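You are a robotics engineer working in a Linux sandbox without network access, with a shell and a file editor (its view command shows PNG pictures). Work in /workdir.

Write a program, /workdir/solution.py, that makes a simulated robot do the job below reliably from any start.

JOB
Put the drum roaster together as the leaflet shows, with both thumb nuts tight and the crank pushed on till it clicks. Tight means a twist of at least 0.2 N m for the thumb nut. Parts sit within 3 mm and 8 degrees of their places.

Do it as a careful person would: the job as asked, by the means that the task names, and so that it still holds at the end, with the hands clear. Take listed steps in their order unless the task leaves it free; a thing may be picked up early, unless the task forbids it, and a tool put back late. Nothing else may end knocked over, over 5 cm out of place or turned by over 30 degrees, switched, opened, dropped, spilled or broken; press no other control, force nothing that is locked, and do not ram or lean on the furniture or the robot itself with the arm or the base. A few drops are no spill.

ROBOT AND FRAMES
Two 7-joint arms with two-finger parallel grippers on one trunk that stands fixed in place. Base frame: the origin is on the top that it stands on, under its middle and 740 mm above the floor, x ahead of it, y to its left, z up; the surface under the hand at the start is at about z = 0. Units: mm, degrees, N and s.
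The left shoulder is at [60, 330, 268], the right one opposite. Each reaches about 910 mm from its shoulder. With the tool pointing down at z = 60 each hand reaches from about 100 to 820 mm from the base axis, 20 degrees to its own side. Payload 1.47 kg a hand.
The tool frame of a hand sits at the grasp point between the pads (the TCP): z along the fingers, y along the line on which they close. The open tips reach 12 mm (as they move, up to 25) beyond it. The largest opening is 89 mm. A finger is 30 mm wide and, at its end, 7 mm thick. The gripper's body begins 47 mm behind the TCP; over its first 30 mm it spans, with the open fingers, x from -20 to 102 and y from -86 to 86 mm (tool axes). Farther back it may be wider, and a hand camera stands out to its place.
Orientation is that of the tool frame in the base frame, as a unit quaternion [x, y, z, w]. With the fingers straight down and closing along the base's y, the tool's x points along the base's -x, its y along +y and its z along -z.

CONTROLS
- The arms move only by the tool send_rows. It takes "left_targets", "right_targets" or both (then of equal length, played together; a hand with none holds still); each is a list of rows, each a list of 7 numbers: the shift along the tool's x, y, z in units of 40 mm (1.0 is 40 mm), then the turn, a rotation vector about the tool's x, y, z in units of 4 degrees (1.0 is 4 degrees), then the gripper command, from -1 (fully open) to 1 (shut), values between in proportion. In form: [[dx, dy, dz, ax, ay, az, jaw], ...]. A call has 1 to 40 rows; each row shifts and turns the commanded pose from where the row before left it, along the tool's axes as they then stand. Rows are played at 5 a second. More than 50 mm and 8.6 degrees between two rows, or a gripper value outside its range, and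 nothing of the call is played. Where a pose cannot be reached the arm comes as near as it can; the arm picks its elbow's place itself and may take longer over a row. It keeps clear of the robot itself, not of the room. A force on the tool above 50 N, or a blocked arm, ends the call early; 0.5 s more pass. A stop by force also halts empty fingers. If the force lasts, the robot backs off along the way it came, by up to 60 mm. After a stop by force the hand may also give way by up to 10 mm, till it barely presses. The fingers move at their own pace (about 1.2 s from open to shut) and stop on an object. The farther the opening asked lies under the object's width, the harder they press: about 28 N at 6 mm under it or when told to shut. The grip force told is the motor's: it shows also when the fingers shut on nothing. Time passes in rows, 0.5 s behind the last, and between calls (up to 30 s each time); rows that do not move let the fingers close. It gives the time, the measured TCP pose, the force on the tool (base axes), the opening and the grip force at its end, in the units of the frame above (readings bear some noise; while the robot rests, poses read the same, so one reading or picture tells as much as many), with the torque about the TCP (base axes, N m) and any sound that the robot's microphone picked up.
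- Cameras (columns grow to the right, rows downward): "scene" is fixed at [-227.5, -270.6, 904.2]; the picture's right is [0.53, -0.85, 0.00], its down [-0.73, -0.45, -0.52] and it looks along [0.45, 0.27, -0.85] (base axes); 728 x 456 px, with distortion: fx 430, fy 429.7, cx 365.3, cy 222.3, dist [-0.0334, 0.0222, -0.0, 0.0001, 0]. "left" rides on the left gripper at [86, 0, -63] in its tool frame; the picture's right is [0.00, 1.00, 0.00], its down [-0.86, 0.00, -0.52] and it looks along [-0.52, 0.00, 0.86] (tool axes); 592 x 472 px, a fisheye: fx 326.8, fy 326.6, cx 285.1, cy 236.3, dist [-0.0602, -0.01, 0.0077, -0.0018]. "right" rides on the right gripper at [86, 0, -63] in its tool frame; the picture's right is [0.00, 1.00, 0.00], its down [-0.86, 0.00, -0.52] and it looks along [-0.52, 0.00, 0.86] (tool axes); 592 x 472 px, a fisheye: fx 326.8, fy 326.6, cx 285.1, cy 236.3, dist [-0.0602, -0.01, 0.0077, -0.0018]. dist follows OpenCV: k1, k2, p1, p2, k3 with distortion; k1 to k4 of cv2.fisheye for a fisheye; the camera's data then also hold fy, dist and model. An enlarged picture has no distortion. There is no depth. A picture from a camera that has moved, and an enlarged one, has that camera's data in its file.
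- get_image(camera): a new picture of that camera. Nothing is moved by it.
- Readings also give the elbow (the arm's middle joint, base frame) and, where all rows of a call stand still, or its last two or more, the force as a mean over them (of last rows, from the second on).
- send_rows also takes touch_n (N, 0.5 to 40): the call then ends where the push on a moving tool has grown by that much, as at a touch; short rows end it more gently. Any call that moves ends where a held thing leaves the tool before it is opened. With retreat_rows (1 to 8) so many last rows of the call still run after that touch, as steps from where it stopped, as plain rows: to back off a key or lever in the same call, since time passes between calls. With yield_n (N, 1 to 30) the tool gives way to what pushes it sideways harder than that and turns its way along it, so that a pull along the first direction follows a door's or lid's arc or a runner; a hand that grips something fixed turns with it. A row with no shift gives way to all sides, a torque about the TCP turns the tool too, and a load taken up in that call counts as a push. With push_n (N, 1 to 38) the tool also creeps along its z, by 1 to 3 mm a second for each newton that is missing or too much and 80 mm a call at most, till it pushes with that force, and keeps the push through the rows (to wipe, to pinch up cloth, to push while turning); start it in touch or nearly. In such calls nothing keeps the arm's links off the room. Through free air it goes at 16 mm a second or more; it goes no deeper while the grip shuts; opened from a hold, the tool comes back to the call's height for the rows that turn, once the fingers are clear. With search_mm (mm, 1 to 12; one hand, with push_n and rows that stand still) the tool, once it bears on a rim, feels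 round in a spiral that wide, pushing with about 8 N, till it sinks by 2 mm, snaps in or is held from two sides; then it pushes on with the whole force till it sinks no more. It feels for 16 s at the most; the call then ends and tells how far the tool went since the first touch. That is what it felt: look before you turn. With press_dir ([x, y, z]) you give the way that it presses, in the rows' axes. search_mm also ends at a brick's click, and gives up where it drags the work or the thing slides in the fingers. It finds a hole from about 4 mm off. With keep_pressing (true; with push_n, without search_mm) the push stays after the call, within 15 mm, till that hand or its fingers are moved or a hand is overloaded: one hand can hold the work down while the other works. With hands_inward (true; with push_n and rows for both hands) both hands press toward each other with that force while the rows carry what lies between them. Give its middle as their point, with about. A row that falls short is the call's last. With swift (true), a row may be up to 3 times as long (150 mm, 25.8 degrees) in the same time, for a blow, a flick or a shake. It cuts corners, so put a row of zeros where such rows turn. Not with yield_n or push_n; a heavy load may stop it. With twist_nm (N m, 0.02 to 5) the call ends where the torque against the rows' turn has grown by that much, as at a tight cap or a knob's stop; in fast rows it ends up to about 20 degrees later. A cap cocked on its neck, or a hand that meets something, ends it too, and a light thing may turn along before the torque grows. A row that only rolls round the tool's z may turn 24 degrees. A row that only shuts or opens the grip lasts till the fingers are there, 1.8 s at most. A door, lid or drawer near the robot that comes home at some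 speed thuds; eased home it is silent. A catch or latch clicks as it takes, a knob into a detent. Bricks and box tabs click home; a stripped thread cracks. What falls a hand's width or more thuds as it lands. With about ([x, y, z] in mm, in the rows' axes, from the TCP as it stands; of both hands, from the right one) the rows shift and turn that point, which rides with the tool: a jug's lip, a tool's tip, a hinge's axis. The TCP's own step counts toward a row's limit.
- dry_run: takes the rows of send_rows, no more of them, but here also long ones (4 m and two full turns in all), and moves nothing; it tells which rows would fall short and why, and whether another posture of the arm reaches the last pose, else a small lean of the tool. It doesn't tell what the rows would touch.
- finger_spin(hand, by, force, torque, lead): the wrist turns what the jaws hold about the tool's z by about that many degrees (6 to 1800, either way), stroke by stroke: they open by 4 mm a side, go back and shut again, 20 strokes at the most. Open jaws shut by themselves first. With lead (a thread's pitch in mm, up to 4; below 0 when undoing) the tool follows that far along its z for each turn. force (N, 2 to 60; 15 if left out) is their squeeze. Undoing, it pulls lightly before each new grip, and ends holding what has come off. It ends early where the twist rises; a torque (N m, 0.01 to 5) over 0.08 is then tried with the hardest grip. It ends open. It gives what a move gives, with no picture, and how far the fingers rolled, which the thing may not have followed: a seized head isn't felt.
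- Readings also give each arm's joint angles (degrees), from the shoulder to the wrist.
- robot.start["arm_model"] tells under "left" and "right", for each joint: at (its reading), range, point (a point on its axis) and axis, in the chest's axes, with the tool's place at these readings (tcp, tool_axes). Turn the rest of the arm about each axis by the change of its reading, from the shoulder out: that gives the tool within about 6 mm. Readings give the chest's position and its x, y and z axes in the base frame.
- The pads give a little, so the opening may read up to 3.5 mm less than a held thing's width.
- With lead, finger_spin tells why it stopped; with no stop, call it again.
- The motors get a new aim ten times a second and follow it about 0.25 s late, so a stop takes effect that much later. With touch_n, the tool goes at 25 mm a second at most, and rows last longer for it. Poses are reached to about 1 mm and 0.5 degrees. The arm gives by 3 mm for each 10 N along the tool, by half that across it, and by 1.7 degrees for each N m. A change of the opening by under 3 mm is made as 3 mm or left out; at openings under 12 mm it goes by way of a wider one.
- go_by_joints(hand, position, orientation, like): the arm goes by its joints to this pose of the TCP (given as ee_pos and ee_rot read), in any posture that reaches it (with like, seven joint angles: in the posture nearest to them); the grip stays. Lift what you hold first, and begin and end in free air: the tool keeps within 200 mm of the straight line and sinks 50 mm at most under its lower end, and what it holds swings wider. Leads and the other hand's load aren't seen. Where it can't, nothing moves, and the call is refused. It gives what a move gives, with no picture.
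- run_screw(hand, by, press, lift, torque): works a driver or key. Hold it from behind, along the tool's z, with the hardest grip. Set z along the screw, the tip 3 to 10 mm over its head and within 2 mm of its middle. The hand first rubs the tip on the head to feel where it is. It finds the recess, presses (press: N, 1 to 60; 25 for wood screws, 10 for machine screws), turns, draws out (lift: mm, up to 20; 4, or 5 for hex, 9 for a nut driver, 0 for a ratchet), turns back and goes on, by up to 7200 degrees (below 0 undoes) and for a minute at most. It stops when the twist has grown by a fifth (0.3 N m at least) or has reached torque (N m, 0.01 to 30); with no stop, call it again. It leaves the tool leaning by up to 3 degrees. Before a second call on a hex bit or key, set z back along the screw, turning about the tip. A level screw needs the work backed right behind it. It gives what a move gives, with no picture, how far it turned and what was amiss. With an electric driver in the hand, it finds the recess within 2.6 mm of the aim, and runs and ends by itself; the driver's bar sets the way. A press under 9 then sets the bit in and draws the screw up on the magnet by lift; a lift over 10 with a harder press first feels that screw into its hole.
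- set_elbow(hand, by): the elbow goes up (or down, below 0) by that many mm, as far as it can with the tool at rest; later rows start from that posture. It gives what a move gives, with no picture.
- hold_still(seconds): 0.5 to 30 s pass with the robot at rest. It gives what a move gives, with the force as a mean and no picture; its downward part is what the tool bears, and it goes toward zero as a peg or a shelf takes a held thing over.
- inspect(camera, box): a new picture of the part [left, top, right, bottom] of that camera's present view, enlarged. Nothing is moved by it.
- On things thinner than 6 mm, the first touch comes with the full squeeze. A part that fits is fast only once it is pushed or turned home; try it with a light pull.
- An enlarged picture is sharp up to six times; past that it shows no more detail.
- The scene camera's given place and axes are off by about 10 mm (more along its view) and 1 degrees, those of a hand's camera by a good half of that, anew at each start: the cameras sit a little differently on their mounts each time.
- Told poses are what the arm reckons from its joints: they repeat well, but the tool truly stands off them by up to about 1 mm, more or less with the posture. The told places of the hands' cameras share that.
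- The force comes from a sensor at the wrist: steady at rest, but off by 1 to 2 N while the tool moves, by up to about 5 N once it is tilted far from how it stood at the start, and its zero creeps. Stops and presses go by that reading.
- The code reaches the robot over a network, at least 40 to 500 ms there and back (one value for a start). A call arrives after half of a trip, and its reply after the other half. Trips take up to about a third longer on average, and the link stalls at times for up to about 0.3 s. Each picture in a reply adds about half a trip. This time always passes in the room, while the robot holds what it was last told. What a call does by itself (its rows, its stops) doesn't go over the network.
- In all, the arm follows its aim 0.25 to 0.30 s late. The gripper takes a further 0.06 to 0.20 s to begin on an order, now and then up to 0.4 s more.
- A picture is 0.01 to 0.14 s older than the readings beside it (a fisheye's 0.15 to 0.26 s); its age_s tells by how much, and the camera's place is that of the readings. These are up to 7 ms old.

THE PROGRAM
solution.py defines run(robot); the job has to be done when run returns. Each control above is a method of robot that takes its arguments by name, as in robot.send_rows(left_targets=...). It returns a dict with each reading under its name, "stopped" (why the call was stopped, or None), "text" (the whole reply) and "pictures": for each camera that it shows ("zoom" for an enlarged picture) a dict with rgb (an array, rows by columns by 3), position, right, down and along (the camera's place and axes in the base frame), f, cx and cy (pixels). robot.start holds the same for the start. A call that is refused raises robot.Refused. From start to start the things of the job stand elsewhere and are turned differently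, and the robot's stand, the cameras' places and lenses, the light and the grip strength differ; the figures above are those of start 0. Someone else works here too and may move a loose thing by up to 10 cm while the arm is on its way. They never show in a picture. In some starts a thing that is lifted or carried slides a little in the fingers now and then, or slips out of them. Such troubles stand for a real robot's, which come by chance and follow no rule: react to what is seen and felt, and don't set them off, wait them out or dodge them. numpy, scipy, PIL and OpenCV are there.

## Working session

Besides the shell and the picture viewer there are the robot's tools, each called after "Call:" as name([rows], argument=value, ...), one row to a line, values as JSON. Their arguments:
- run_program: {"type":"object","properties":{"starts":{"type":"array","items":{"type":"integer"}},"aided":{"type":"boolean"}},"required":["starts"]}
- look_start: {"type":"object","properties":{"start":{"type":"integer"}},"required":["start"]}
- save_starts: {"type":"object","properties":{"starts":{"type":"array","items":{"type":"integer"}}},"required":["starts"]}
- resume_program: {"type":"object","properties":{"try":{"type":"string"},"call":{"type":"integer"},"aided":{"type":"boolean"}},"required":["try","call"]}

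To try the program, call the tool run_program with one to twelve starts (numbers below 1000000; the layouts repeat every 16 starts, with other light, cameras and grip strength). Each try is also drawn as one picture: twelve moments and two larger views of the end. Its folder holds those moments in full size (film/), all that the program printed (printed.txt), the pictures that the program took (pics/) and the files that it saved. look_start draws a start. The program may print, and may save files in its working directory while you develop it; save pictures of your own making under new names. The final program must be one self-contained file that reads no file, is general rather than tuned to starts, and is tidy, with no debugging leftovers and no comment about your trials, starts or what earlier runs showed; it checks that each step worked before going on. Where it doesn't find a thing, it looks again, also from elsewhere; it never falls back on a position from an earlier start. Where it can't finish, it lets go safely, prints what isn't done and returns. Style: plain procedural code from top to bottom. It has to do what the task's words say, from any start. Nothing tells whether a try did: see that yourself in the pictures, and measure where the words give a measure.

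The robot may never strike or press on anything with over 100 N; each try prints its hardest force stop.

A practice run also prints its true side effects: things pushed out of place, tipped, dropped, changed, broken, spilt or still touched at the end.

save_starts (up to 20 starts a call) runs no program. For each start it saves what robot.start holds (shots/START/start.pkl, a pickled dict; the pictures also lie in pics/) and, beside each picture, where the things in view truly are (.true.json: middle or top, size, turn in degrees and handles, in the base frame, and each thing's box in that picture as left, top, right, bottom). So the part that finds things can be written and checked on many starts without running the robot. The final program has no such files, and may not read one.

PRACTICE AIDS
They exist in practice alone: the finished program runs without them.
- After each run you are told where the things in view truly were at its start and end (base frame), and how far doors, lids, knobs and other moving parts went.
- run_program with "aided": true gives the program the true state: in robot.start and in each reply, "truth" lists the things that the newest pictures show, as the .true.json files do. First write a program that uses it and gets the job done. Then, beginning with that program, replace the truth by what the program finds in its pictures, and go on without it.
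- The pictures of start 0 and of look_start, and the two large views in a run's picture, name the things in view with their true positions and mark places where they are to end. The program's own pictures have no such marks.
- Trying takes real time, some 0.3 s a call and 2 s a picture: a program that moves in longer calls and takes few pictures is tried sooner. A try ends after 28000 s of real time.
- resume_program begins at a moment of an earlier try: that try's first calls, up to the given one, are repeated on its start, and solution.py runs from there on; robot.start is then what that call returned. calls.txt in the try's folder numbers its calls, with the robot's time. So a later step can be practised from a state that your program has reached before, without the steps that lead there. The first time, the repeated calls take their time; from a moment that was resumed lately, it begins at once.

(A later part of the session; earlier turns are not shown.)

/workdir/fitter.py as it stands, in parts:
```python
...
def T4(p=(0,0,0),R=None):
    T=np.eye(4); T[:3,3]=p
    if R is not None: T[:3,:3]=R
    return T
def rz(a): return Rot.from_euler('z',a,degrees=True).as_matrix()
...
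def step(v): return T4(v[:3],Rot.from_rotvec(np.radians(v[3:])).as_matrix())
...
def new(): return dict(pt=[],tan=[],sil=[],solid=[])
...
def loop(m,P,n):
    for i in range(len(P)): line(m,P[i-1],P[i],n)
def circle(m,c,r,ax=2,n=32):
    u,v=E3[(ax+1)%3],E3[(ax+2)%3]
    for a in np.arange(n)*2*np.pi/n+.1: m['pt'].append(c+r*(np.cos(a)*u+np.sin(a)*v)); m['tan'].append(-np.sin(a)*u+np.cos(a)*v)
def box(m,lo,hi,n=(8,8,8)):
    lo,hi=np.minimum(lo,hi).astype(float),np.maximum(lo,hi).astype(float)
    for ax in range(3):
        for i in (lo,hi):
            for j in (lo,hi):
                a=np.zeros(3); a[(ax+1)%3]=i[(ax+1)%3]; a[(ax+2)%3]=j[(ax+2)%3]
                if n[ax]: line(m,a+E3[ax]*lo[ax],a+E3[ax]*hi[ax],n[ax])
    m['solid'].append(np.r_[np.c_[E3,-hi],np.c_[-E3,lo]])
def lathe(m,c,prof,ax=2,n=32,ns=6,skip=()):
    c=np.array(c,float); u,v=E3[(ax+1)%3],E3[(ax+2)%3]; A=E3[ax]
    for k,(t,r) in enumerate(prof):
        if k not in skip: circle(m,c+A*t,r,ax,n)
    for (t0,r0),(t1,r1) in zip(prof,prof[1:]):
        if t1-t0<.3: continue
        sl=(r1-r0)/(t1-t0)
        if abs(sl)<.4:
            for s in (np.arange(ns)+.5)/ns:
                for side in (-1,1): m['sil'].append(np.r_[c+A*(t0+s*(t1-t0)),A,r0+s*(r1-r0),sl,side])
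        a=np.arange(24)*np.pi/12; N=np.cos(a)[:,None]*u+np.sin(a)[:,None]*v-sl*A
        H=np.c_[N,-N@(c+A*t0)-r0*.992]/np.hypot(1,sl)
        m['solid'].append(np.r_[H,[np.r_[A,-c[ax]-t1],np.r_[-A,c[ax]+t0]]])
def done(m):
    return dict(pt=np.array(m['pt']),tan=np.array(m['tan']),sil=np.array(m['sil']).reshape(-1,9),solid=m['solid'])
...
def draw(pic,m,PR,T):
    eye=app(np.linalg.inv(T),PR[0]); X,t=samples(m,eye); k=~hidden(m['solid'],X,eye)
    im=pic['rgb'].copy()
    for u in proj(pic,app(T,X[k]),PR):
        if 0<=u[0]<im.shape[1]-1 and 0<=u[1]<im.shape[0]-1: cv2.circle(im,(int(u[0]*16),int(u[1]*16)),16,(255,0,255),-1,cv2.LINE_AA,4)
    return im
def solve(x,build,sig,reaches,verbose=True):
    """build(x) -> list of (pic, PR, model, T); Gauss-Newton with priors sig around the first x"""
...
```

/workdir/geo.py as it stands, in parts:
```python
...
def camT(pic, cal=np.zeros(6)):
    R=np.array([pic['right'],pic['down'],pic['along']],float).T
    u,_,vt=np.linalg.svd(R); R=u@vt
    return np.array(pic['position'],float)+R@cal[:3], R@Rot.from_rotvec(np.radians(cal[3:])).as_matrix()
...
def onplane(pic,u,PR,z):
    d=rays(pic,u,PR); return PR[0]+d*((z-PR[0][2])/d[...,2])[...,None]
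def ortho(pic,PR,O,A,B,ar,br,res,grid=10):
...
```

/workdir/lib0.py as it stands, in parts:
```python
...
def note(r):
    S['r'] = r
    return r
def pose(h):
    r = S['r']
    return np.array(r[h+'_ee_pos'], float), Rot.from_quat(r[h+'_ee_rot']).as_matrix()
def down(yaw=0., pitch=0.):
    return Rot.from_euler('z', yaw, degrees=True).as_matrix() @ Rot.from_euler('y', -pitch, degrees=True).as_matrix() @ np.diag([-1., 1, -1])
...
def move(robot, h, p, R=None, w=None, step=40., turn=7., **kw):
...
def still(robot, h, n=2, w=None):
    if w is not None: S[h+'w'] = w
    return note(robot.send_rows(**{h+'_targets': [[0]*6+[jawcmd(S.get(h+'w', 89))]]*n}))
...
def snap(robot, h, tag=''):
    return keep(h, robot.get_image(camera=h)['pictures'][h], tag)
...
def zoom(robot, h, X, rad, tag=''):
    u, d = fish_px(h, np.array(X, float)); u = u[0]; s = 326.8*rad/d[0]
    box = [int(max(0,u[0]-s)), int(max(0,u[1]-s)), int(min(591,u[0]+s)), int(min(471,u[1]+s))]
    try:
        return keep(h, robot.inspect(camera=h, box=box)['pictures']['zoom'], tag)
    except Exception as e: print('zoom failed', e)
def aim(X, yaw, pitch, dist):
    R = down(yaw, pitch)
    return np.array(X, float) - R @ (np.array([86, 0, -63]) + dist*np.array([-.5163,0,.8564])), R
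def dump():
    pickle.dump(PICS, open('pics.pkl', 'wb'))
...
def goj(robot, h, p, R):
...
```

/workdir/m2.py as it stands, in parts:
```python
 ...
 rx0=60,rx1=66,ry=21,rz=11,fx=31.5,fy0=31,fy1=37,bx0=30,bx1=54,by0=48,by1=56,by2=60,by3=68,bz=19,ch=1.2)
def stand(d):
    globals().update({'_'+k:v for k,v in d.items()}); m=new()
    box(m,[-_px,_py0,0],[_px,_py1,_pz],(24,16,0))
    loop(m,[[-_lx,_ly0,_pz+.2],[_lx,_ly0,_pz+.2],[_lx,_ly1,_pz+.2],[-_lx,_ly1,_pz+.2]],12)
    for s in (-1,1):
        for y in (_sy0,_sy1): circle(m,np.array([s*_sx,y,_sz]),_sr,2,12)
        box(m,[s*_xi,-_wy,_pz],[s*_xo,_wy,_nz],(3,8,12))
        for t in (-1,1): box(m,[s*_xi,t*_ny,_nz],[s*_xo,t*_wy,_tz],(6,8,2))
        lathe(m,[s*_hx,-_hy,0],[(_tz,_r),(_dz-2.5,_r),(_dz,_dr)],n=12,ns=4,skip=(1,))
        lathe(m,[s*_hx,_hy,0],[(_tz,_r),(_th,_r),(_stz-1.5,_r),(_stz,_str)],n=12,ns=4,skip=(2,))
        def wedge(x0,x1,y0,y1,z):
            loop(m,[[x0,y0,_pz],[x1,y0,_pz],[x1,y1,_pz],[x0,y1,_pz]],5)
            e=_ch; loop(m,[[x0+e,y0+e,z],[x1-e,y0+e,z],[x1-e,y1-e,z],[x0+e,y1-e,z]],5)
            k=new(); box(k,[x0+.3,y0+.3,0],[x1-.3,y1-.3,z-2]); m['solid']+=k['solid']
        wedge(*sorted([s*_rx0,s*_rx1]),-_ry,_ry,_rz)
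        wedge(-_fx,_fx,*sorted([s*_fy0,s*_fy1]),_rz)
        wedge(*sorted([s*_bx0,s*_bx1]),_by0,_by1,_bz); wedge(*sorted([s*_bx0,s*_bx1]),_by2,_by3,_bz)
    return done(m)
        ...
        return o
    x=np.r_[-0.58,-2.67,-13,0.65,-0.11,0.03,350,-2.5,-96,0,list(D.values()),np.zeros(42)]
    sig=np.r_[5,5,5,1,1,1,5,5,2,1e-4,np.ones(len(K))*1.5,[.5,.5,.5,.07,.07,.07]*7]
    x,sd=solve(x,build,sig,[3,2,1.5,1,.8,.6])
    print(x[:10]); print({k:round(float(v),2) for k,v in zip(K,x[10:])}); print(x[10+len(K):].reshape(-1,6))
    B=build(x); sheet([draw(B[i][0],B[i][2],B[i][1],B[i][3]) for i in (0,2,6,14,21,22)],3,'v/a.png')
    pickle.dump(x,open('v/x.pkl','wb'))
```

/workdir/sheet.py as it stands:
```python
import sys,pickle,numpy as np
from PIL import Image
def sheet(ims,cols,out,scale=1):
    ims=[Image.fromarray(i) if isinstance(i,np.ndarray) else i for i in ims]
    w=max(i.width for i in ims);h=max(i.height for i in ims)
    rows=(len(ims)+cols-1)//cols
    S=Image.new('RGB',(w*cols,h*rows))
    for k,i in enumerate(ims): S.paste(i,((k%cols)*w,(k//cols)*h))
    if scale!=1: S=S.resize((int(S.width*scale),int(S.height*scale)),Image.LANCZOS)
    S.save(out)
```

View /workdir/v/a.png

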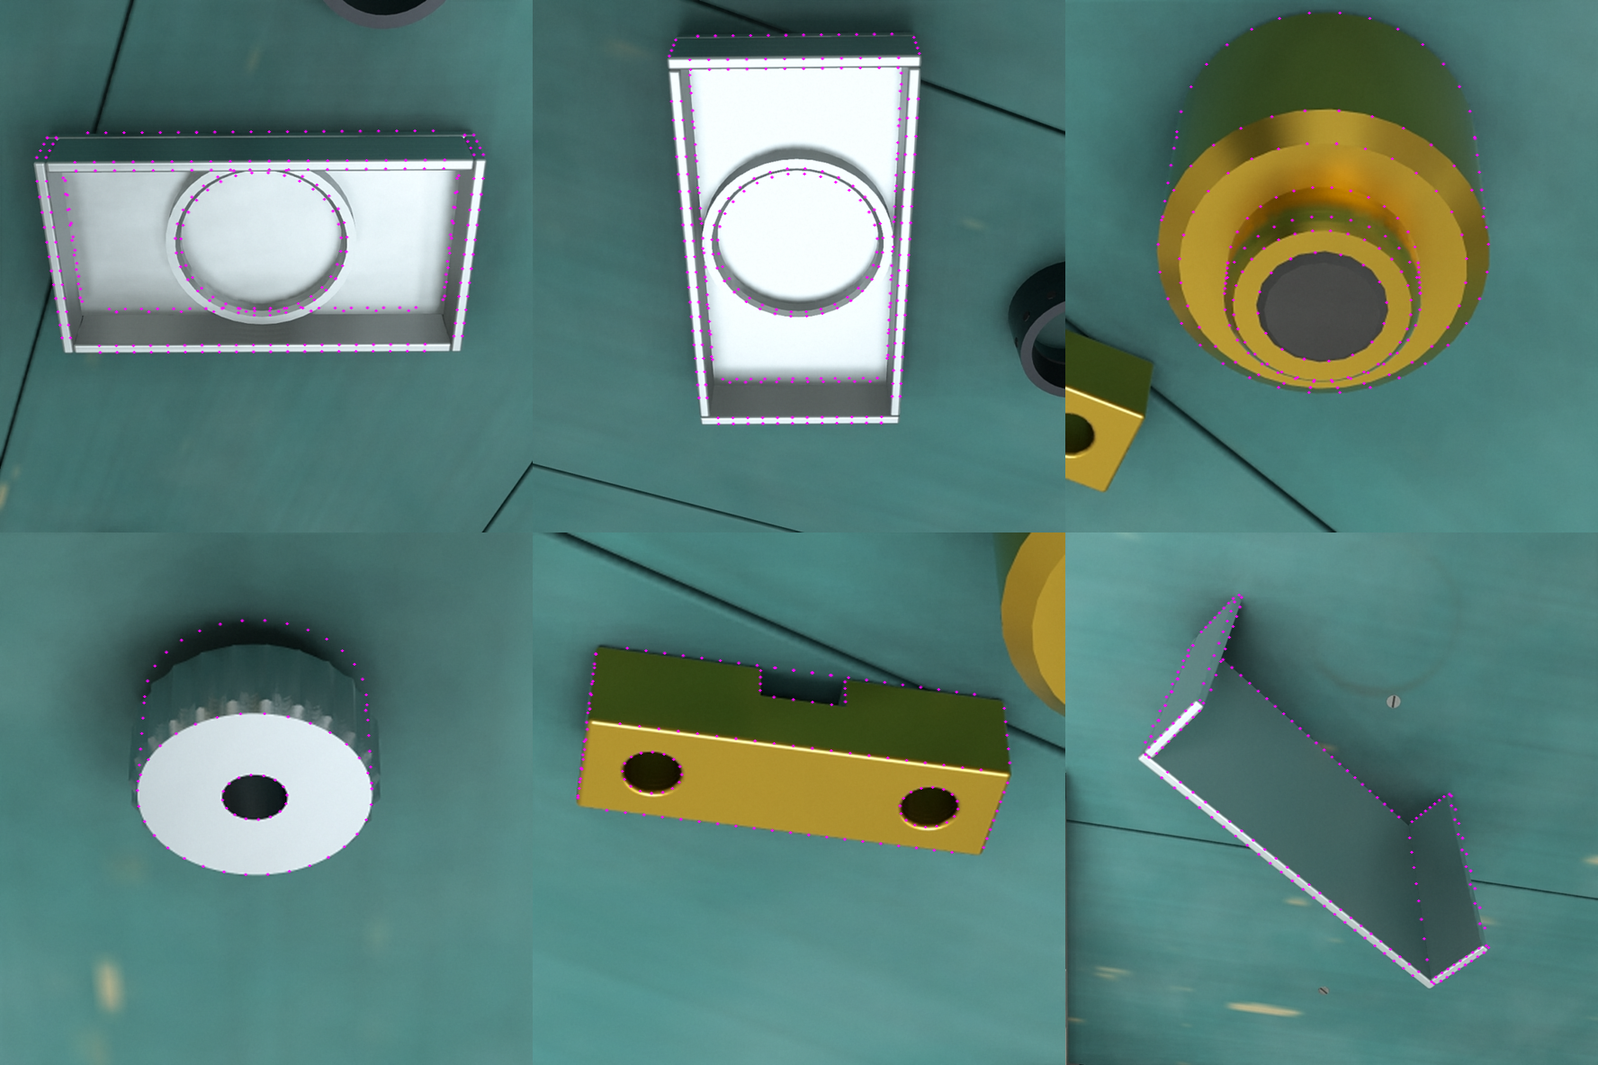

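```bash
cd /workdir; python3 - <<'E'
s=open('m2.py').read()
s=s.replace("""            e=_ch; loop(m,[[x0+e,y0+e,z],[x1-e,y0+e,z],[x1-e,y1-e,z],[x0+e,y1-e,z]],5)""","""            e=_ch if z==_rz else _ch2; loop(m,[[x0+e,y0+e,z],[x1-e,y0+e,z],[x1-e,y1-e,z],[x0+e,y1-e,z]],5)
            e=_cz if z==_rz else _cz2; loop(m,[[x0,y0,z-e],[x1,y0,z-e],[x1,y1,z-e],[x0,y1,z-e]],5)""").replace("[x1-.3,y1-.3,z-2]","[x1-.3,y1-.3,z-e]")
a=s.index('D=dict'); b=s.index('def stand')
s=s[:a]+"""D=dict(px=109,py0=-58.8,py1=70.5,pz=5,sx=101.2,sy0=-50.1,sy1=62.2,sz=5.6,sr=2.7,lx=35,ly0=-56.1,ly1=-40,xi=78.2,xo=92,wy=28,nz=119,tz=123.6,ny=5.6,hx=85.2,hy=18,dz=133.7,dr=1.8,stz=151.8,str=2,r=3,th=138,
 rx0=57.5,rx1=63.5,ry=20.2,rz=11.6,fx=30,fy0=30,fy1=36,bx0=28,bx1=50,by0=46,by1=53,by2=57,by3=64,bz=20,ch=1.5,ch2=1.8,cz=1.5,cz2=2)
"""+s[b:]
s=s.replace("-0.58,-2.67,-13,0.65,-0.11,0.03,350,-2.5,-96,0","-1.37,-4.38,-2.2,0.29,0.06,-0.06,349.8,-2.5,-96.1,0")
s=s.replace("    x,sd=solve(x,build,sig,[3,2,1.5,1,.8,.6])","""    s2=sig.copy(); s2[10:10+len(K)]=1e-3
    x,sd=solve(x,build,s2,[3,2,1.5]); sig[10+K.index('hy')]=sig[10+K.index('lx')]=1e-3
    x,sd=solve(x,build,sig,[1,.8,.7,.6,.5,.5])""").replace("(0,2,6,14,21,22)],3","(6,14,22)],3")
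open('m2.py','w').write(s)
E
python3 m2.py; python3 -c "
from geo import *
P=pickle.load(open('runs/004_start12/pics.pkl','rb'))
c=np.zeros(6)
ims=[ortho(P[1],camT(P[1],c),[471,-333,11],[1,0,0],[0,1,0],(-50,50),(-45,45),.16,5),ortho(P[13],camT(P[13],c),[397,-231,52],[1,0,0],[0,1,0],(-125,125),(-60,60),.22,10)]
Image.fromarray(np.hstack([i[:545] for i in ims])).save('v/b.png')
"
```

```text
support 0.66 rms 0.213
support 0.55 rms 0.084
[ -1.24  -5.27   2.34   0.3    0.05  -0.06 349.52  -3.22 -96.1    0.  ]
{'px': 108.41, 'py0': -58.55, 'py1': 70.21, 'pz': 2.68, 'sx': 100.9, 'sy0': -49.96, 'sy1': 61.9, 'sz': 3.28, 'sr': 2.64, 'lx': 35.0, 'ly0': -56.02, 'ly1': -39.9, 'xi': 78.13, 'xo': 91.62, 'wy': 27.76, 'nz': 116.78, 'tz': 121.12, 'ny': 5.48, 'hx': 84.95, 'hy': 18.0, 'dz': 131.29, 'dr': 1.78, 'stz': 149.3, 'str': 1.96, 'r': 2.96, 'th': 135.75, 'rx0': 57.58, 'rx1': 62.04, 'ry': 20.06, 'rz': 9.4, 'fx': 30.06, 'fy0': 29.86, 'fy1': 36.07, 'bx0': 27.9, 'bx1': 50.01, 'by0': 45.86, 'by1': 52.85, 'by2': 57.0, 'by3': 63.97, 'bz': 18.39, 'ch': 1.58, 'ch2': 1.52, 'cz': 1.35, 'cz2': 1.43}
[[ 1.24  0.09 -0.84 -0.01  0.05  0.02]
 [-0.52  0.12 -0.54 -0.05 -0.03  0.02]
 [-0.06  0.21 -0.49  0.01 -0.06  0.05]
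 [ 0.1  -0.38  0.07  0.01 -0.08 -0.03]
 [ 0.05 -0.61  0.18  0.06 -0.1   0.01]
 [-0.    0.5   0.18  0.04 -0.07 -0.  ]
 [-0.8   0.09  0.35  0.03  0.02 -0.06]]
```

View /workdir/v/a.png

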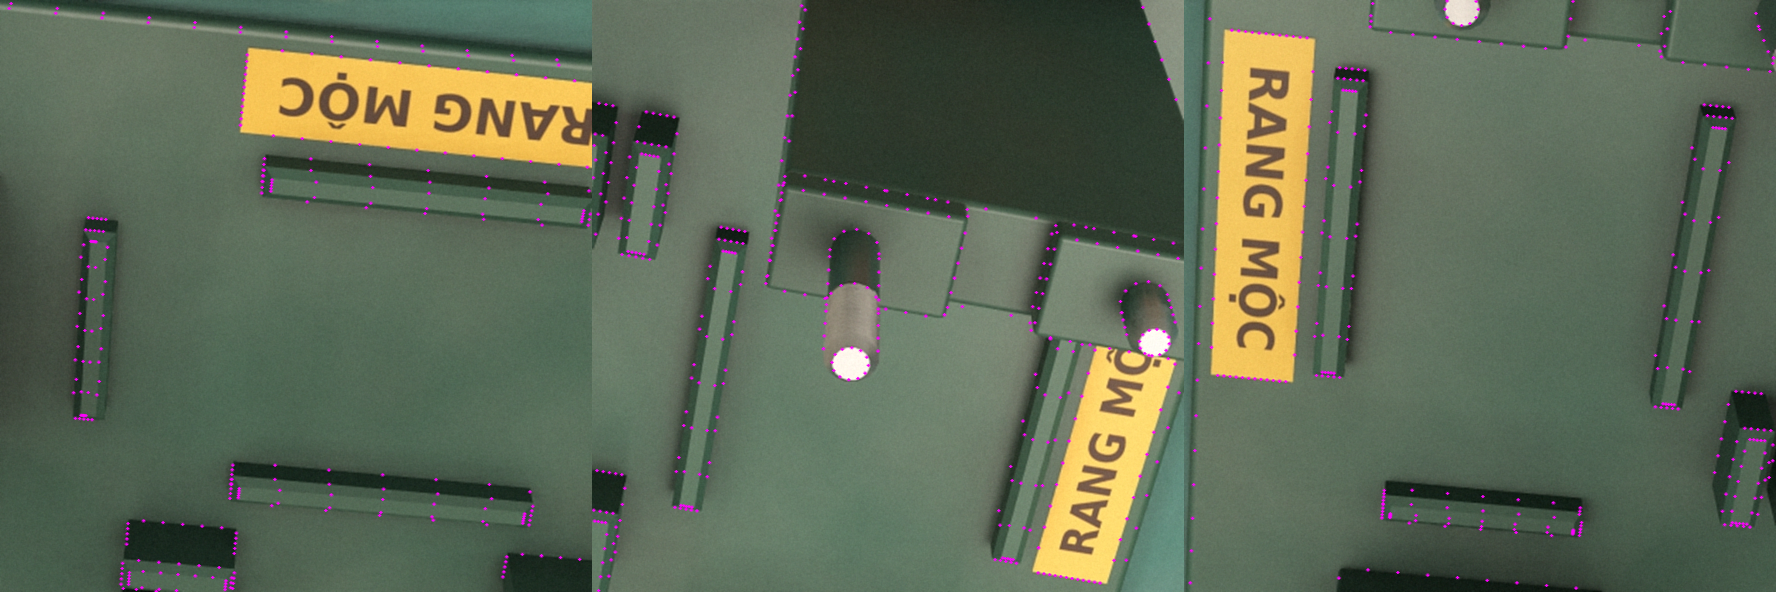

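View /workdir/v/b.png

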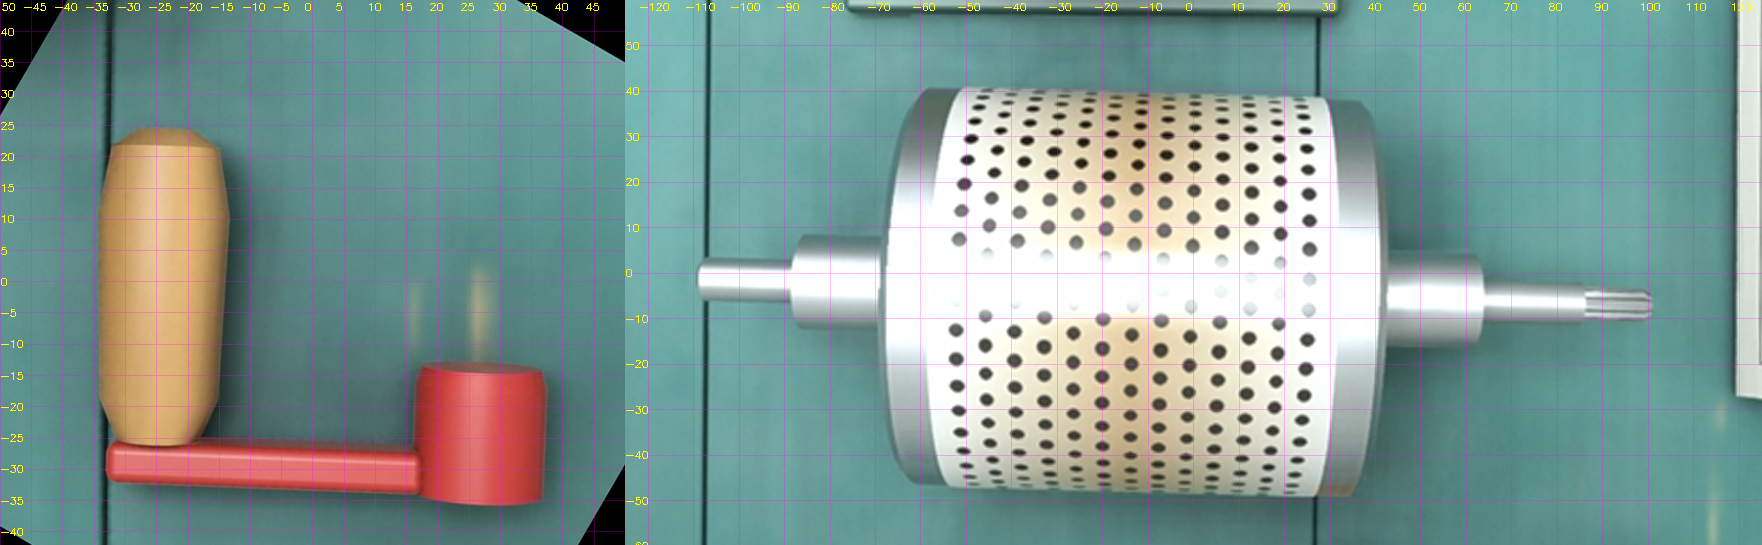

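```bash
cd /workdir; cat > m4.py <<'E'
from fitter import *
import m2
S=dict(m2.D); x=pickle.load(open('v/x.pkl','rb')); S=dict(zip(m2.D,x[10:])); S['rx0']=56
stand=m2.stand(S)
D=dict(b=54.5,b2=44.5,h=77,hr=10,sr=5,l=98,s0=104,r=119,spr=4,tr=2.8,z=52,
 ch=22,cr=11,cc=19,cr2=10,so=4.4,a0=2,a1=9,aw=7,al=64,L=55,g0=9,g1=17,g2=45,g3=57,g4=59,gr0=7,gr1=10,gr2=11,gr3=9,gr4=4,ri=13.3,rch=0)
def models(d):
    globals().update({'_'+k:v for k,v in d.items()}); M={}
    m=new(); lathe(m,[0,0,_z],[(-_l,_sr),(-_h,_sr),(-_h,_hr),(-_b,_hr),(-_b,45),(-_b2,45),(_b2,45),(_b,45),(_b,_hr),(_h,_hr),(_h,_sr),(_s0,_sr),(_s0,_spr),(_r-3,_spr),(_r,_tr)],0,24,5); M['drum']=done(m)
    m=new(); lathe(m,[0,0,11],[(0,_cr),(_cc,_cr),(_ch,_cr2)],0,24); circle(m,np.array([0,0,11]),_so,0,12)
    box(m,[_a0,8,11-_aw],[_a1,_al,11+_aw],(3,16,3)); lathe(m,[0,_L,11],[(_g0,_gr0),(_g1,_gr1),(_g2,_gr2),(_g3,_gr3),(_g4,_gr4)],0,16,skip=(1,2)); M['crank']=done(m)
    m=new(); lathe(m,[0,0,0],[(0,17),(18,17)]); circle(m,np.array([0,0,18]),_ri); M['ring']=done(m); M['stand']=stand
    return M
P=pickle.load(open('runs/004_start12/pics.pkl','rb'))
Z=[p for p in P if 'model' not in p and p['tag'] in ('crank','drum','tip','ring')]
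X0=dict(crank=[497.5,-364,88],drum=[386.5,-230.6,-2],ring=[224,38,0],stand=[372,-60,-90]); N=list(X0); K=list(D)
def build(x,only=None):
    key=x[21:21+len(K)].tobytes()
    if key not in cache: cache[key]=models(dict(zip(K,x[21:])))
    o=[]
    for i,p in enumerate(Z):
        e=x[21+len(K)+6*i:][:6]; c,R=camT(p,x[:6])
        for t in {'tip':['drum'],'drum':['drum','stand']}.get(p['tag'],[p['tag']]):
            a=x[6+3*N.index(t):][:3]; T=T4([a[0],a[1],0],rz(a[2]))
            if t=='crank': T=T@T4([0,0,11])@step([0,0,x[18],x[19],x[20],0])@T4([0,0,-11])
            o.append((p,(c+e[:3],Rot.from_rotvec(np.radians(e[3:])).as_matrix()@R),cache[key][t],T))
    return o
cache={}
p=P[13]; print(onplane(p,[[155,156],[354,159]],camT(p),3))
a,b=onplane(p,[[155,156],[354,159]],camT(p),3); yaw=np.degrees(np.arctan2(*(b-a)[1::-1]))-90
o=a-rz(yaw)@[100.9,-50,0]; X0['stand']=[o[0],o[1],yaw]; print(X0)
x=np.r_[np.zeros(6),np.ravel(list(X0.values())),0,0,0,list(D.values()),np.zeros(6*len(Z))]
sig=np.r_[5,5,5,1,1,1,[1.5,1.5,1]*4,.01,.01,2,np.ones(len(K))*1e-3,[.01,.01,.01,.007,.007,.007]*len(Z)]
x,sd=solve(x,build,sig,[7,5,3,2]); print(x[:21])
sig=np.r_[5,5,5,1,1,1,[.5,.5,.5]*4,1,1,2,np.ones(len(K))*1,[.5,.5,.5,.07,.07,.07]*len(Z)]
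x,sd=solve(x,build,sig,[2,1.5,1.2,1,.8,.6,.5])
print(x[:21],sd[:6]); print({k:round(float(v),2) for k,v in zip(K,x[21:])}); print(x[21+len(K):].reshape(-1,6)[:,:3].T)
B=build(x); sheet([draw(B[i][0],B[i][2],B[i][1],B[i][3]) for i in (0,3,7,8,17,20)],3,'v/a.png',.9)
E
time python3 m4.py
cat > ex.py <<'E'
def run(robot):
    note(robot.start); S['model']=robot.start['arm_model']
    C=np.array([350,180,270.])
    goj(robot,'left',[350,180,220],down(90))
    for yaw in (90,180):
        goj(robot,'left',[350,180,220],down(yaw))
        p,R=aim(C,90,50,380); goj(robot,'right',p,R); still(robot,'right')
        for w in (89,45,20) if yaw==90 else (45,):
            still(robot,'left',7,w)
            z=zoom(robot,'right',C+[0,0,20],125,'hand'); z['other']=pose('left'); z['ow']=w
            z=zoom(robot,'right',C-[0,0,50],60,'hand'); z['other']=pose('left'); z['ow']=w
    goj(robot,'left',[300,330,300],down(90))
    h='right'
    T=[t for t in robot.start['truth'] if t['name']=='roasting drum'][0]
    yaw=T['yaw']+90; a=np.array([np.cos(np.radians(yaw)),np.sin(np.radians(yaw)),0]); O=np.array(T['centre'])-10.5*a
    goj(robot,h,[400,-230,250],down(-90))
    for s,yw in ((110,yaw-180),(93,yaw-180),(71,yaw-180)):
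        G=O+a*s+[0,0,17]
        goj(robot,h,G+[0,0,100],down(yw)); still(robot,h,4,40)
        move(robot,h,G,step=15); r=still(robot,h,3); print('F0',r[h+'_wrist_force'],r[h+'_torque'])
        r=still(robot,h,7,0); print('F1',r[h+'_wrist_force'],r[h+'_torque'],r[h+'_grip_width'],r[h+'_grip_force'])
        snap(robot,h,'grip')
        move(robot,h,G+[0,0,25],step=4); r=note(robot.hold_still(seconds=1)); print('F2',r[h+'_wrist_force'],r[h+'_torque'],r[h+'_grip_width'])
        r=robot.get_image(camera='scene'); print([ (t['centre'],t['tilt']) for t in r['truth'] if t['name']=='roasting drum'])
        robot.hold_still(seconds=10)
        r=robot.get_image(camera='scene'); print([ (t['centre'],t['tilt']) for t in r['truth'] if t['name']=='roasting drum'])
        snap(robot,h,'grip')
        move(robot,h,G,step=4); still(robot,h,4,40); move(robot,h,G+[0,0,100])
    dump()
E
cat lib0.py ex.py > solution.py
```

```text
[[ 317.2  -155.19    3.  ]
 [ 426.44 -156.61    3.  ]]
{'crank': [497.5, -364, 88], 'drum': [386.5, -230.6, -2], 'ring': [224, 38, 0], 'stand': [np.float64(368.5075062505825), np.float64(-54.94958339649537), np.float64(-90.74332238646534)]}
Traceback (most recent call last):
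  File "/workdir/m4.py", line 34, in <module>
    x,sd=solve(x,build,sig,[7,5,3,2]); print(x[:21])
         ~~~~~^^^^^^^^^^^^^^^^^^^^^^^
  File "/workdir/fitter.py", line 94, in solve
    J=np.array([shift(x+1e-3*e)/1e-3 for e in np.eye(len(x))]).T
                ~~~~~^^^^^^^^^^
  File "/workdir/fitter.py", line 92, in shift
    o.append(((proj(pic,app(T,X[ob[0]]),PR)-ob[1])*ob[2]).sum(1)/ob[5])
                              ~^^^^^^^
IndexError: boolean index did not match indexed array along axis 0; size of axis is 450 but size of corresponding boolean axis is 440

real	0m2.083s
user	0m1.830s
sys	0m0.314s
```

View /workdir/v/a.png

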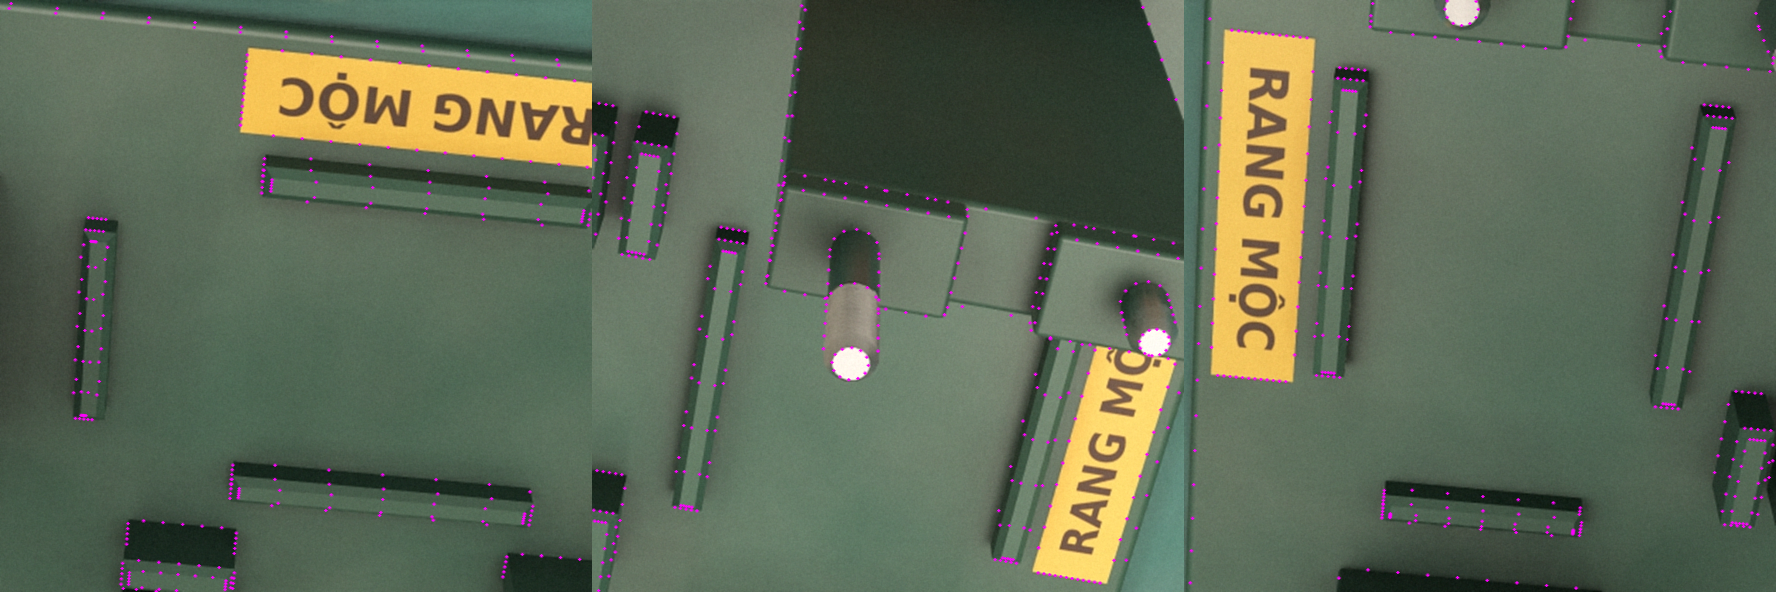

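```bash
cd /workdir; sed -i 's/if abs(sl)<.4:/if ns and t1-t0>4.6:/' fitter.py; python3 m4.py; sed -i 's/((110,yaw-180),(93,yaw-180),(71,yaw-180))/((110,yaw),(95,yaw),(71,yaw))/' ex.py; cat lib0.py ex.py > solution.py
```

```text
[[ 317.2  -155.19    3.  ]
 [ 426.44 -156.61    3.  ]]
{'crank': [497.5, -364, 88], 'drum': [386.5, -230.6, -2], 'ring': [224, 38, 0], 'stand': [np.float64(368.5075062505825), np.float64(-54.94958339649537), np.float64(-90.74332238646534)]}
support 0.45 rms 0.379
[   1.76   -2.42   -9.36    0.28    0.46    0.42  497.92 -365.14   87.47  386.37 -230.77   -2.09  224.15   38.78   -0.    371.    -48.69  -90.64   -0.
   -0.      1.55]
support 0.47 rms 0.081
[   1.75   -3.66   -8.12    0.21    0.46    0.17  497.26 -363.71   87.95  384.74 -230.83   -1.85  223.25   38.91   -0.    370.49  -48.64  -90.58   -2.84
   -1.88   -2.78] [0.21 0.17 0.17 0.02 0.04 0.07]
{'b': 51.93, 'b2': 44.0, 'h': 80.46, 'hr': 10.89, 'sr': 3.6, 'l': 95.53, 's0': 105.17, 'r': 120.81, 'spr': 3.39, 'tr': 2.57, 'z': 48.11, 'ch': 20.97, 'cr': 10.93, 'cc': 17.97, 'cr2': 9.91, 'so': 5.61, 'a0': 1.57, 'a1': 5.96, 'aw': 6.51, 'al': 61.39, 'L': 53.67, 'g0': 6.97, 'g1': 13.99, 'g2': 44.8, 'g3': 55.77, 'g4': 58.69, 'gr0': 6.97, 'gr1': 10.0, 'gr2': 10.97, 'gr3': 8.97, 'gr4': 5.1, 'ri': 14.11, 'rch': 0.0}
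[[ 0.79 -0.29  0.21 -0.02 -0.04  1.26  0.07  0.23  0.87 -0.23 -0.79 -0.27  1.02  0.13  0.78]
 [-0.78 -0.17 -0.19 -0.17 -0.12 -0.63 -0.8   1.39  0.35 -0.69  0.43 -0.2   0.17  0.54 -0.67]
 [-0.01  0.15 -0.11  0.57  0.12  0.1   0.17 -0.12 -0.21 -0.14  0.07 -0.06 -0.38 -1.89 -0.55]]
```

View /workdir/v/a.png

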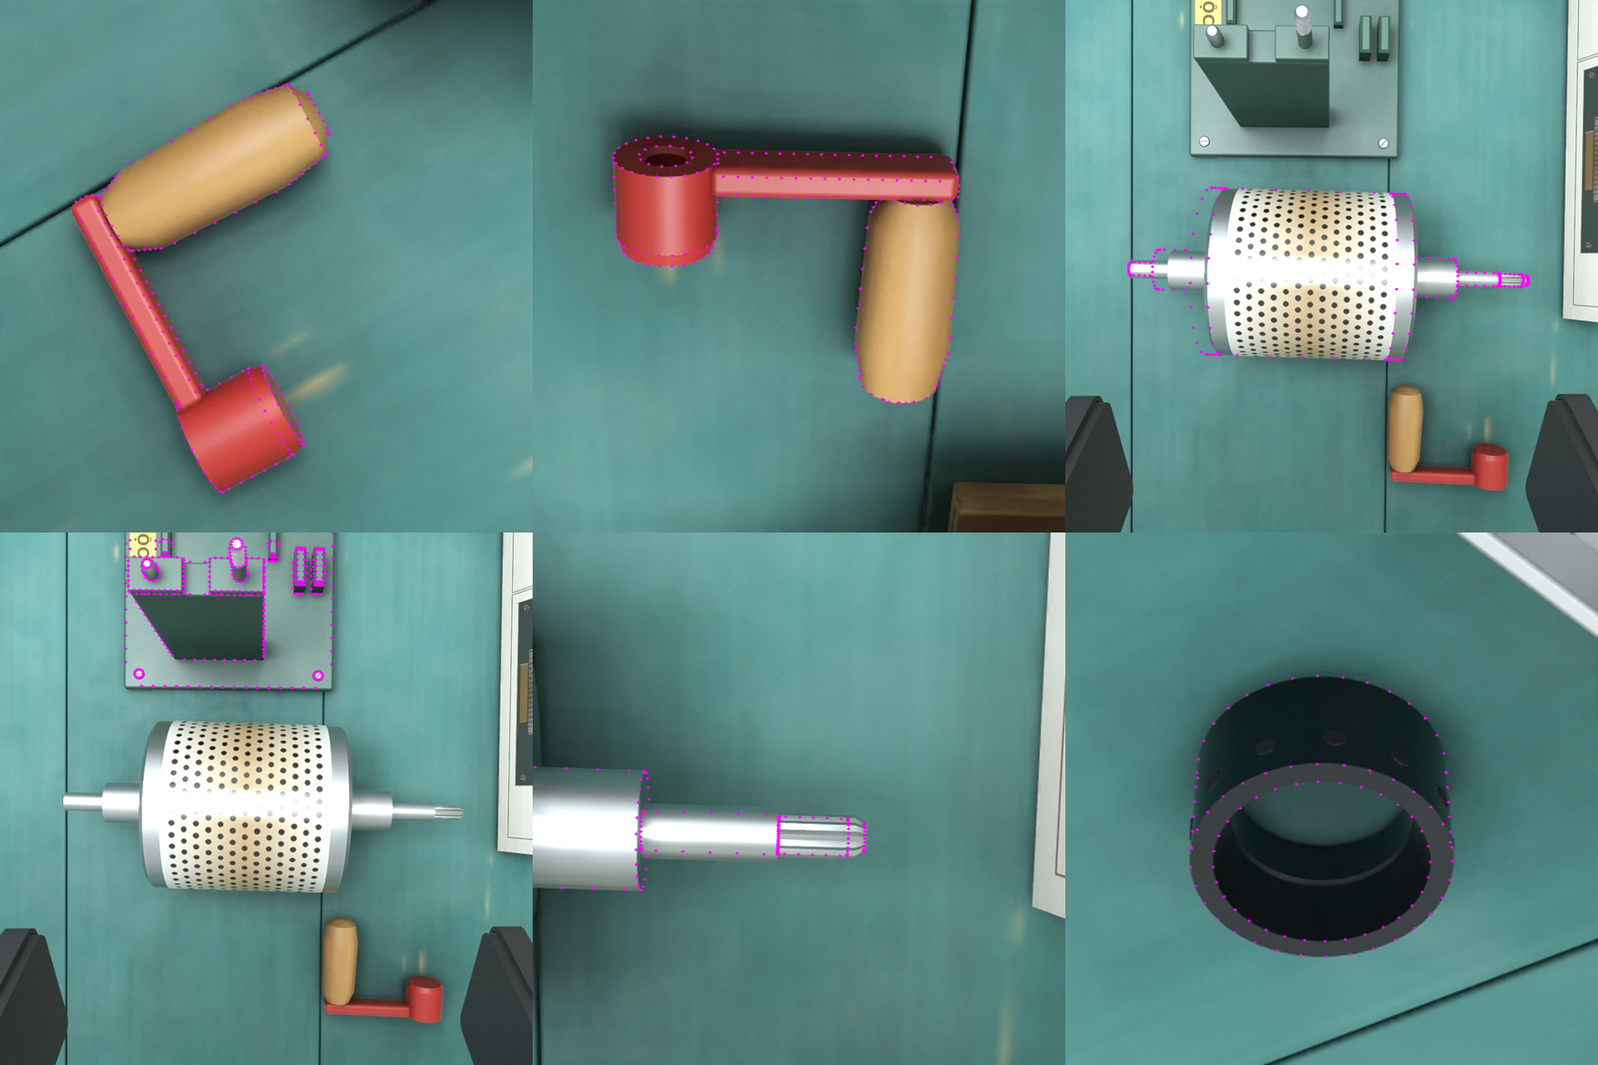

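Call:
run_program(starts=[12], aided=true)

```text
start 12: the program ran to its end; ended at 121 s after 66 calls; force stops 0; side effects: none; picture: runs/005_start12/film.png
truly, at the start (base frame, mm): chaff pan middle [223.0, 122.0, 9.0], turned 20.0 degrees; spirit burner middle [389.0, 130.0, 21.0], turned -115.0 degrees; flame ring middle [224.0, 38.0, 9.0], turned 85.0 degrees; wind screen middle [535.0, 266.0, 48.0], turned -126.0 degrees; roasting drum middle [397.0, -231.0, 52.0], turned -92.0 degrees; bearing cap middle [490.0, 24.0, 7.0], turned -83.0 degrees; bearing cap middle [450.0, 115.0, 7.0], turned 19.0 degrees; thumb nut middle [354.0, 219.0, 7.0], turned -14.0 degrees; thumb nut middle [227.0, 272.0, 7.0], turned -175.0 degrees; roaster crank middle [471.0, -333.0, 11.0], turned 178.0 degrees; wooden crank grip middle [279.0, 437.0, 19.0], turned -90.0 degrees; mill crank middle [401.0, 436.0, 15.0], turned 0.0 degrees; leaflet middle [643.0, -51.0, 133.0], turned -90.0 degrees; burr spindle middle [450.0, 541.0, 67.0], turned -90.0 degrees; drum rest middle [388.0, -231.0, 6.0], turned -92.0 degrees; grounds drawer middle [306.0, 532.0, 22.0], turned -90.0 degrees
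truly, at the end (base frame, mm): chaff pan middle [223.0, 122.0, 9.0], turned 20.0 degrees; spirit burner middle [389.0, 130.0, 21.0], turned -115.0 degrees; flame ring middle [224.0, 38.0, 9.0], turned 85.0 degrees; wind screen middle [535.0, 266.0, 48.0], turned -126.0 degrees; roasting drum middle [397.0, -231.0, 52.0], turned -92.0 degrees; bearing cap middle [490.0, 24.0, 7.0], turned -83.0 degrees; bearing cap middle [450.0, 115.0, 7.0], turned 19.0 degrees; thumb nut middle [354.0, 219.0, 7.0], turned -14.0 degrees; thumb nut middle [227.0, 272.0, 7.0], turned -175.0 degrees; roaster crank middle [471.0, -333.0, 11.0], turned 178.0 degrees; drum rest middle [392.0, -231.0, 6.0], turned -92.0 degrees; leaflet middle [643.0, -51.0, 133.0], turned -90.0 degrees; wooden crank grip middle [279.0, 437.0, 19.0], turned -90.0 degrees; mill crank middle [401.0, 436.0, 15.0], turned 0.0 degrees; grounds drawer middle [306.0, 532.0, 22.0], turned -90.0 degrees; burr spindle middle [450.0, 541.0, 67.0], turned -90.0 degrees
.9 J [14.2, 10.8, -2.1, 133.1, 0.8, 36.0, -166.5]
F0 [0.0, 0.0, 0.1] [0.0, 0.0, 0.0]
F1 [0.0, 0.1, 0.1] [0.0, 0.0, 0.0] 9.9 27.5
right to [ 496.4 -234.5   94. ] at [ 495.5 -234.    94. ] rot err 0.11 F [-1.1, 0.3, -2.5] w 9.9 J [14.3, 7.2, -1.9, 132.6, 0.5, 40.0, -166.1]
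F2 [-0.6, 0.2, -2.1] [-0.05, -0.11, 0.01] 9.9
[([397.0, -231.0, 61.0], 79)]
[([397.0, -231.0, 61.0], 79)]
right to [ 496.4 -234.5   69. ] at [ 496.8 -234.8   69.6] rot err 0.26 F [1.5, -0.1, -0.1] w 9.9 J [14.0, 10.6, -1.7, 133.0, 0.8, 36.4, -166.4]
right to [ 496.4 -234.5  169. ] at [ 495.7 -234.2  168.9] rot err 0.00 F [-0.3, 0.0, -0.6] w 39.9 J [13.6, -0.4, -1.2, 127.7, 0.1, 52.7, -165.8]
right goj [ 481. -234.  169.] [481.8, -233.9, 169.2] [  13.   -3.    0.  130.    0.   52. -165.] [13.8, -2.9, -1.0, 130.5, 0.1, 52.3, -165.3] 64.7 None
right to [ 481.4 -233.9   69. ] at [ 481.9 -234.    68.5] rot err 0.11 F [0.0, 0.1, 0.1] w 40.3 J [13.4, 8.5, -0.7, 136.1, 0.4, 35.4, -165.6]
F0 [0.0, 0.0, 0.2] [-0.01, 0.01, 0.0]
F1 [-0.1, 0.2, 0.2] [-0.01, -0.01, -0.01] 9.9 28.2
right to [ 481.4 -233.9   94. ] at [ 481.3 -234.3   94.4] rot err 0.16 F [-0.3, -0.5, -3.9] w 9.9 J [13.3, 5.0, -0.5, 135.3, 0.3, 39.7, -165.6]
F2 [-0.1, -0.5, -3.6] [0.05, -0.33, 0.0] 9.9
[([398.0, -231.0, 61.0], 79)]
[([398.0, -231.0, 61.0], 79)]
right to [ 481.4 -233.9   69. ] at [ 481.3 -234.1   70.5] rot err 0.82 F [1.9, 0.2, 1.7] w 9.9 J [13.1, 8.6, -0.4, 135.4, 0.5, 36.9, -165.7]
right to [ 481.4 -233.9  169. ] at [ 478.5 -234.5  167.4] rot err 0.80 F [0.0, 0.2, 0.3] w 40.3 J [12.9, -3.3, -0.1, 131.2, 0.1, 52.2, -165.2]
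right goj [ 457. -233.  169.] [457.2, -233.4, 168.8] [  14.   -7.    0.  135.    0.   52. -164.] [13.3, -7.2, 0.3, 135.2, 0.1, 52.1, -164.5] 93.6 None
right to [ 457.5 -233.1   69. ] at [ 457.6 -233.3   68.7] rot err 0.00 F [0.0, 0.5, 0.1] w 40.3 J [13.2, 4.8, 0.5, 141.0, 0.1, 34.3, -164.4]
F0 [-0.1, 0.4, 0.2] [-0.07, -0.01, 0.0]
F1 [-0.1, 0.4, 0.2] [-0.06, 0.0, -0.01] 22.1 28.2
right to [ 457.5 -233.1   94. ] at [ 457.8 -233.1   94.6] rot err 0.28 F [-0.1, 0.3, -4.3] w 22.1 J [13.1, 1.3, 0.6, 139.8, 0.2, 39.1, -164.5]
F2 [0.0, 0.4, -4.1] [-0.08, -0.28, -0.01] 22.1
[([396.0, -231.0, 77.0], 90)]
[([396.0, -231.0, 77.0], 90)]
right to [ 457.5 -233.1   69. ] at [ 457.8 -233.5   69.1] rot err 0.11 F [-0.2, 0.4, -3.2] w 22.1 J [13.0, 4.9, 0.6, 140.7, 0.2, 34.7, -164.5]
right to [ 457.5 -233.1  169. ] at [ 457.3 -232.4  169.2] rot err 0.11 F [0.1, 0.2, 0.2] w 39.9 J [12.9, -7.3, 0.9, 135.3, 0.3, 51.9, -164.5]
```

```bash
cd /workdir; sed -i 's/b=54.5,b2=44.5,h=77,hr=10,sr=5,l=98,s0=104,r=119/b=50,b2=41,h=77,hr=11,sr=5,l=99,s0=102,r=118/; s/drum=\[386.5,-230.6,-2\]/drum=[388,-230.8,-2]/; s/ch=22,cr=11,cc=19,cr2=10,so=4.4,a0=2,a1=9,aw=7,al=64,L=55,g0=9,g1=17,g2=45,g3=57,g4=59/ch=21,cr=11,cc=18,cr2=10,so=4.6,a0=1,a1=7,aw=7,al=62,L=54,g0=7,g1=14,g2=45,g3=56,g4=59/; s/ri=13.3/ri=14/' m4.py; sed -i 's/^x=np.r_\[np.zeros(6),np.ravel(list(X0.values())),0,0,0,/X0["stand"]=[370.5,-48.6,-90.6]; X0["crank"]=[497.3,-363.7,88]\nx=np.r_[1.75,-3.66,-8.12,0.21,0.46,0.17,np.ravel(list(X0.values())),0,0,-2,/; s/\[7,5,3,2\]/[2,1.5]/' m4.py; python3 m4.py | tail -n +4; python3 -c "
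from geo import *
P=pickle.load(open('runs/005_start12/pics.pkl','rb'))
c=np.array([1.75,-3.66,-8.12,0.21,0.46,0.17])
ims=[]
for i in (0,2,4,6):
    p,R=P[i]['other']; A=R[:,1] if i==6 else R[:,0]
    # which tool axis lies across the view
    A=R[:,1] if abs(R[:,1]@P[i]['right'])>.7 else R[:,0]
    ims.append(ortho(P[i],camT(P[i],c),p,A,-R[:,2],(-115,115),(-35,190),.4,20))
for i in (1,5,7):
    p,R=P[i]['other']; A=R[:,1] if abs(R[:,1]@P[i]['right'])>.7 else R[:,0]
    n=np.cross(A,R[:,2]); n*=np.sign(n@(P[i]['position']-p))
    off=P[i]['ow']/2+3 if abs(A@R[:,0])>.7 else 12
    ims.append(ortho(P[i],camT(P[i],c),p+n*off,A,-R[:,2],(-50,50),(-35,60),.175,5))
sheet(ims,4,'v/a.png',.85)
"
```

```text
support 0.42 rms 0.289
[   1.69   -1.32  -10.48    0.43    0.47    0.47  497.34 -364.     87.5   387.97 -231.21   -1.94  224.53   38.3    -0.    371.1   -48.31  -90.65   -0.
   -0.     -0.07]
support 0.49 rms 0.081
[   1.7    -3.61   -8.05    0.2     0.45    0.18  497.14 -363.41   87.89  388.48 -230.97   -1.85  223.44   38.66   -0.    370.28  -48.67  -90.59   -2.53
   -1.87   -2.87] [0.21 0.17 0.17 0.02 0.04 0.07]
{'b': 47.97, 'b2': 40.04, 'h': 76.49, 'hr': 10.88, 'sr': 3.65, 'l': 99.41, 's0': 101.2, 'r': 116.86, 'spr': 3.51, 'tr': 2.55, 'z': 48.15, 'ch': 20.93, 'cr': 10.92, 'cc': 17.94, 'cr2': 9.89, 'so': 5.62, 'a0': 1.43, 'a1': 5.87, 'aw': 6.41, 'al': 61.28, 'L': 53.58, 'g0': 6.92, 'g1': 13.86, 'g2': 44.67, 'g3': 55.64, 'g4': 58.54, 'gr0': 6.96, 'gr1': 9.97, 'gr2': 10.95, 'gr3': 8.95, 'gr4': 5.09, 'ri': 14.11, 'rch': 0.0}
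[[ 0.73 -0.23  0.05 -0.14 -0.2   1.01 -0.09  0.07  0.75 -0.54 -1.41 -0.38  0.9   0.21  0.88]
 [-0.54 -0.17 -0.13  0.15  0.11 -0.58 -0.77  1.47  0.23 -0.65  0.49 -0.23  0.16  0.4  -0.76]
 [-0.04  0.12 -0.13  0.5   0.18  0.13  0.23 -0.03 -0.17 -0.05 -0.03 -0.1  -0.41 -1.84 -0.55]]
```

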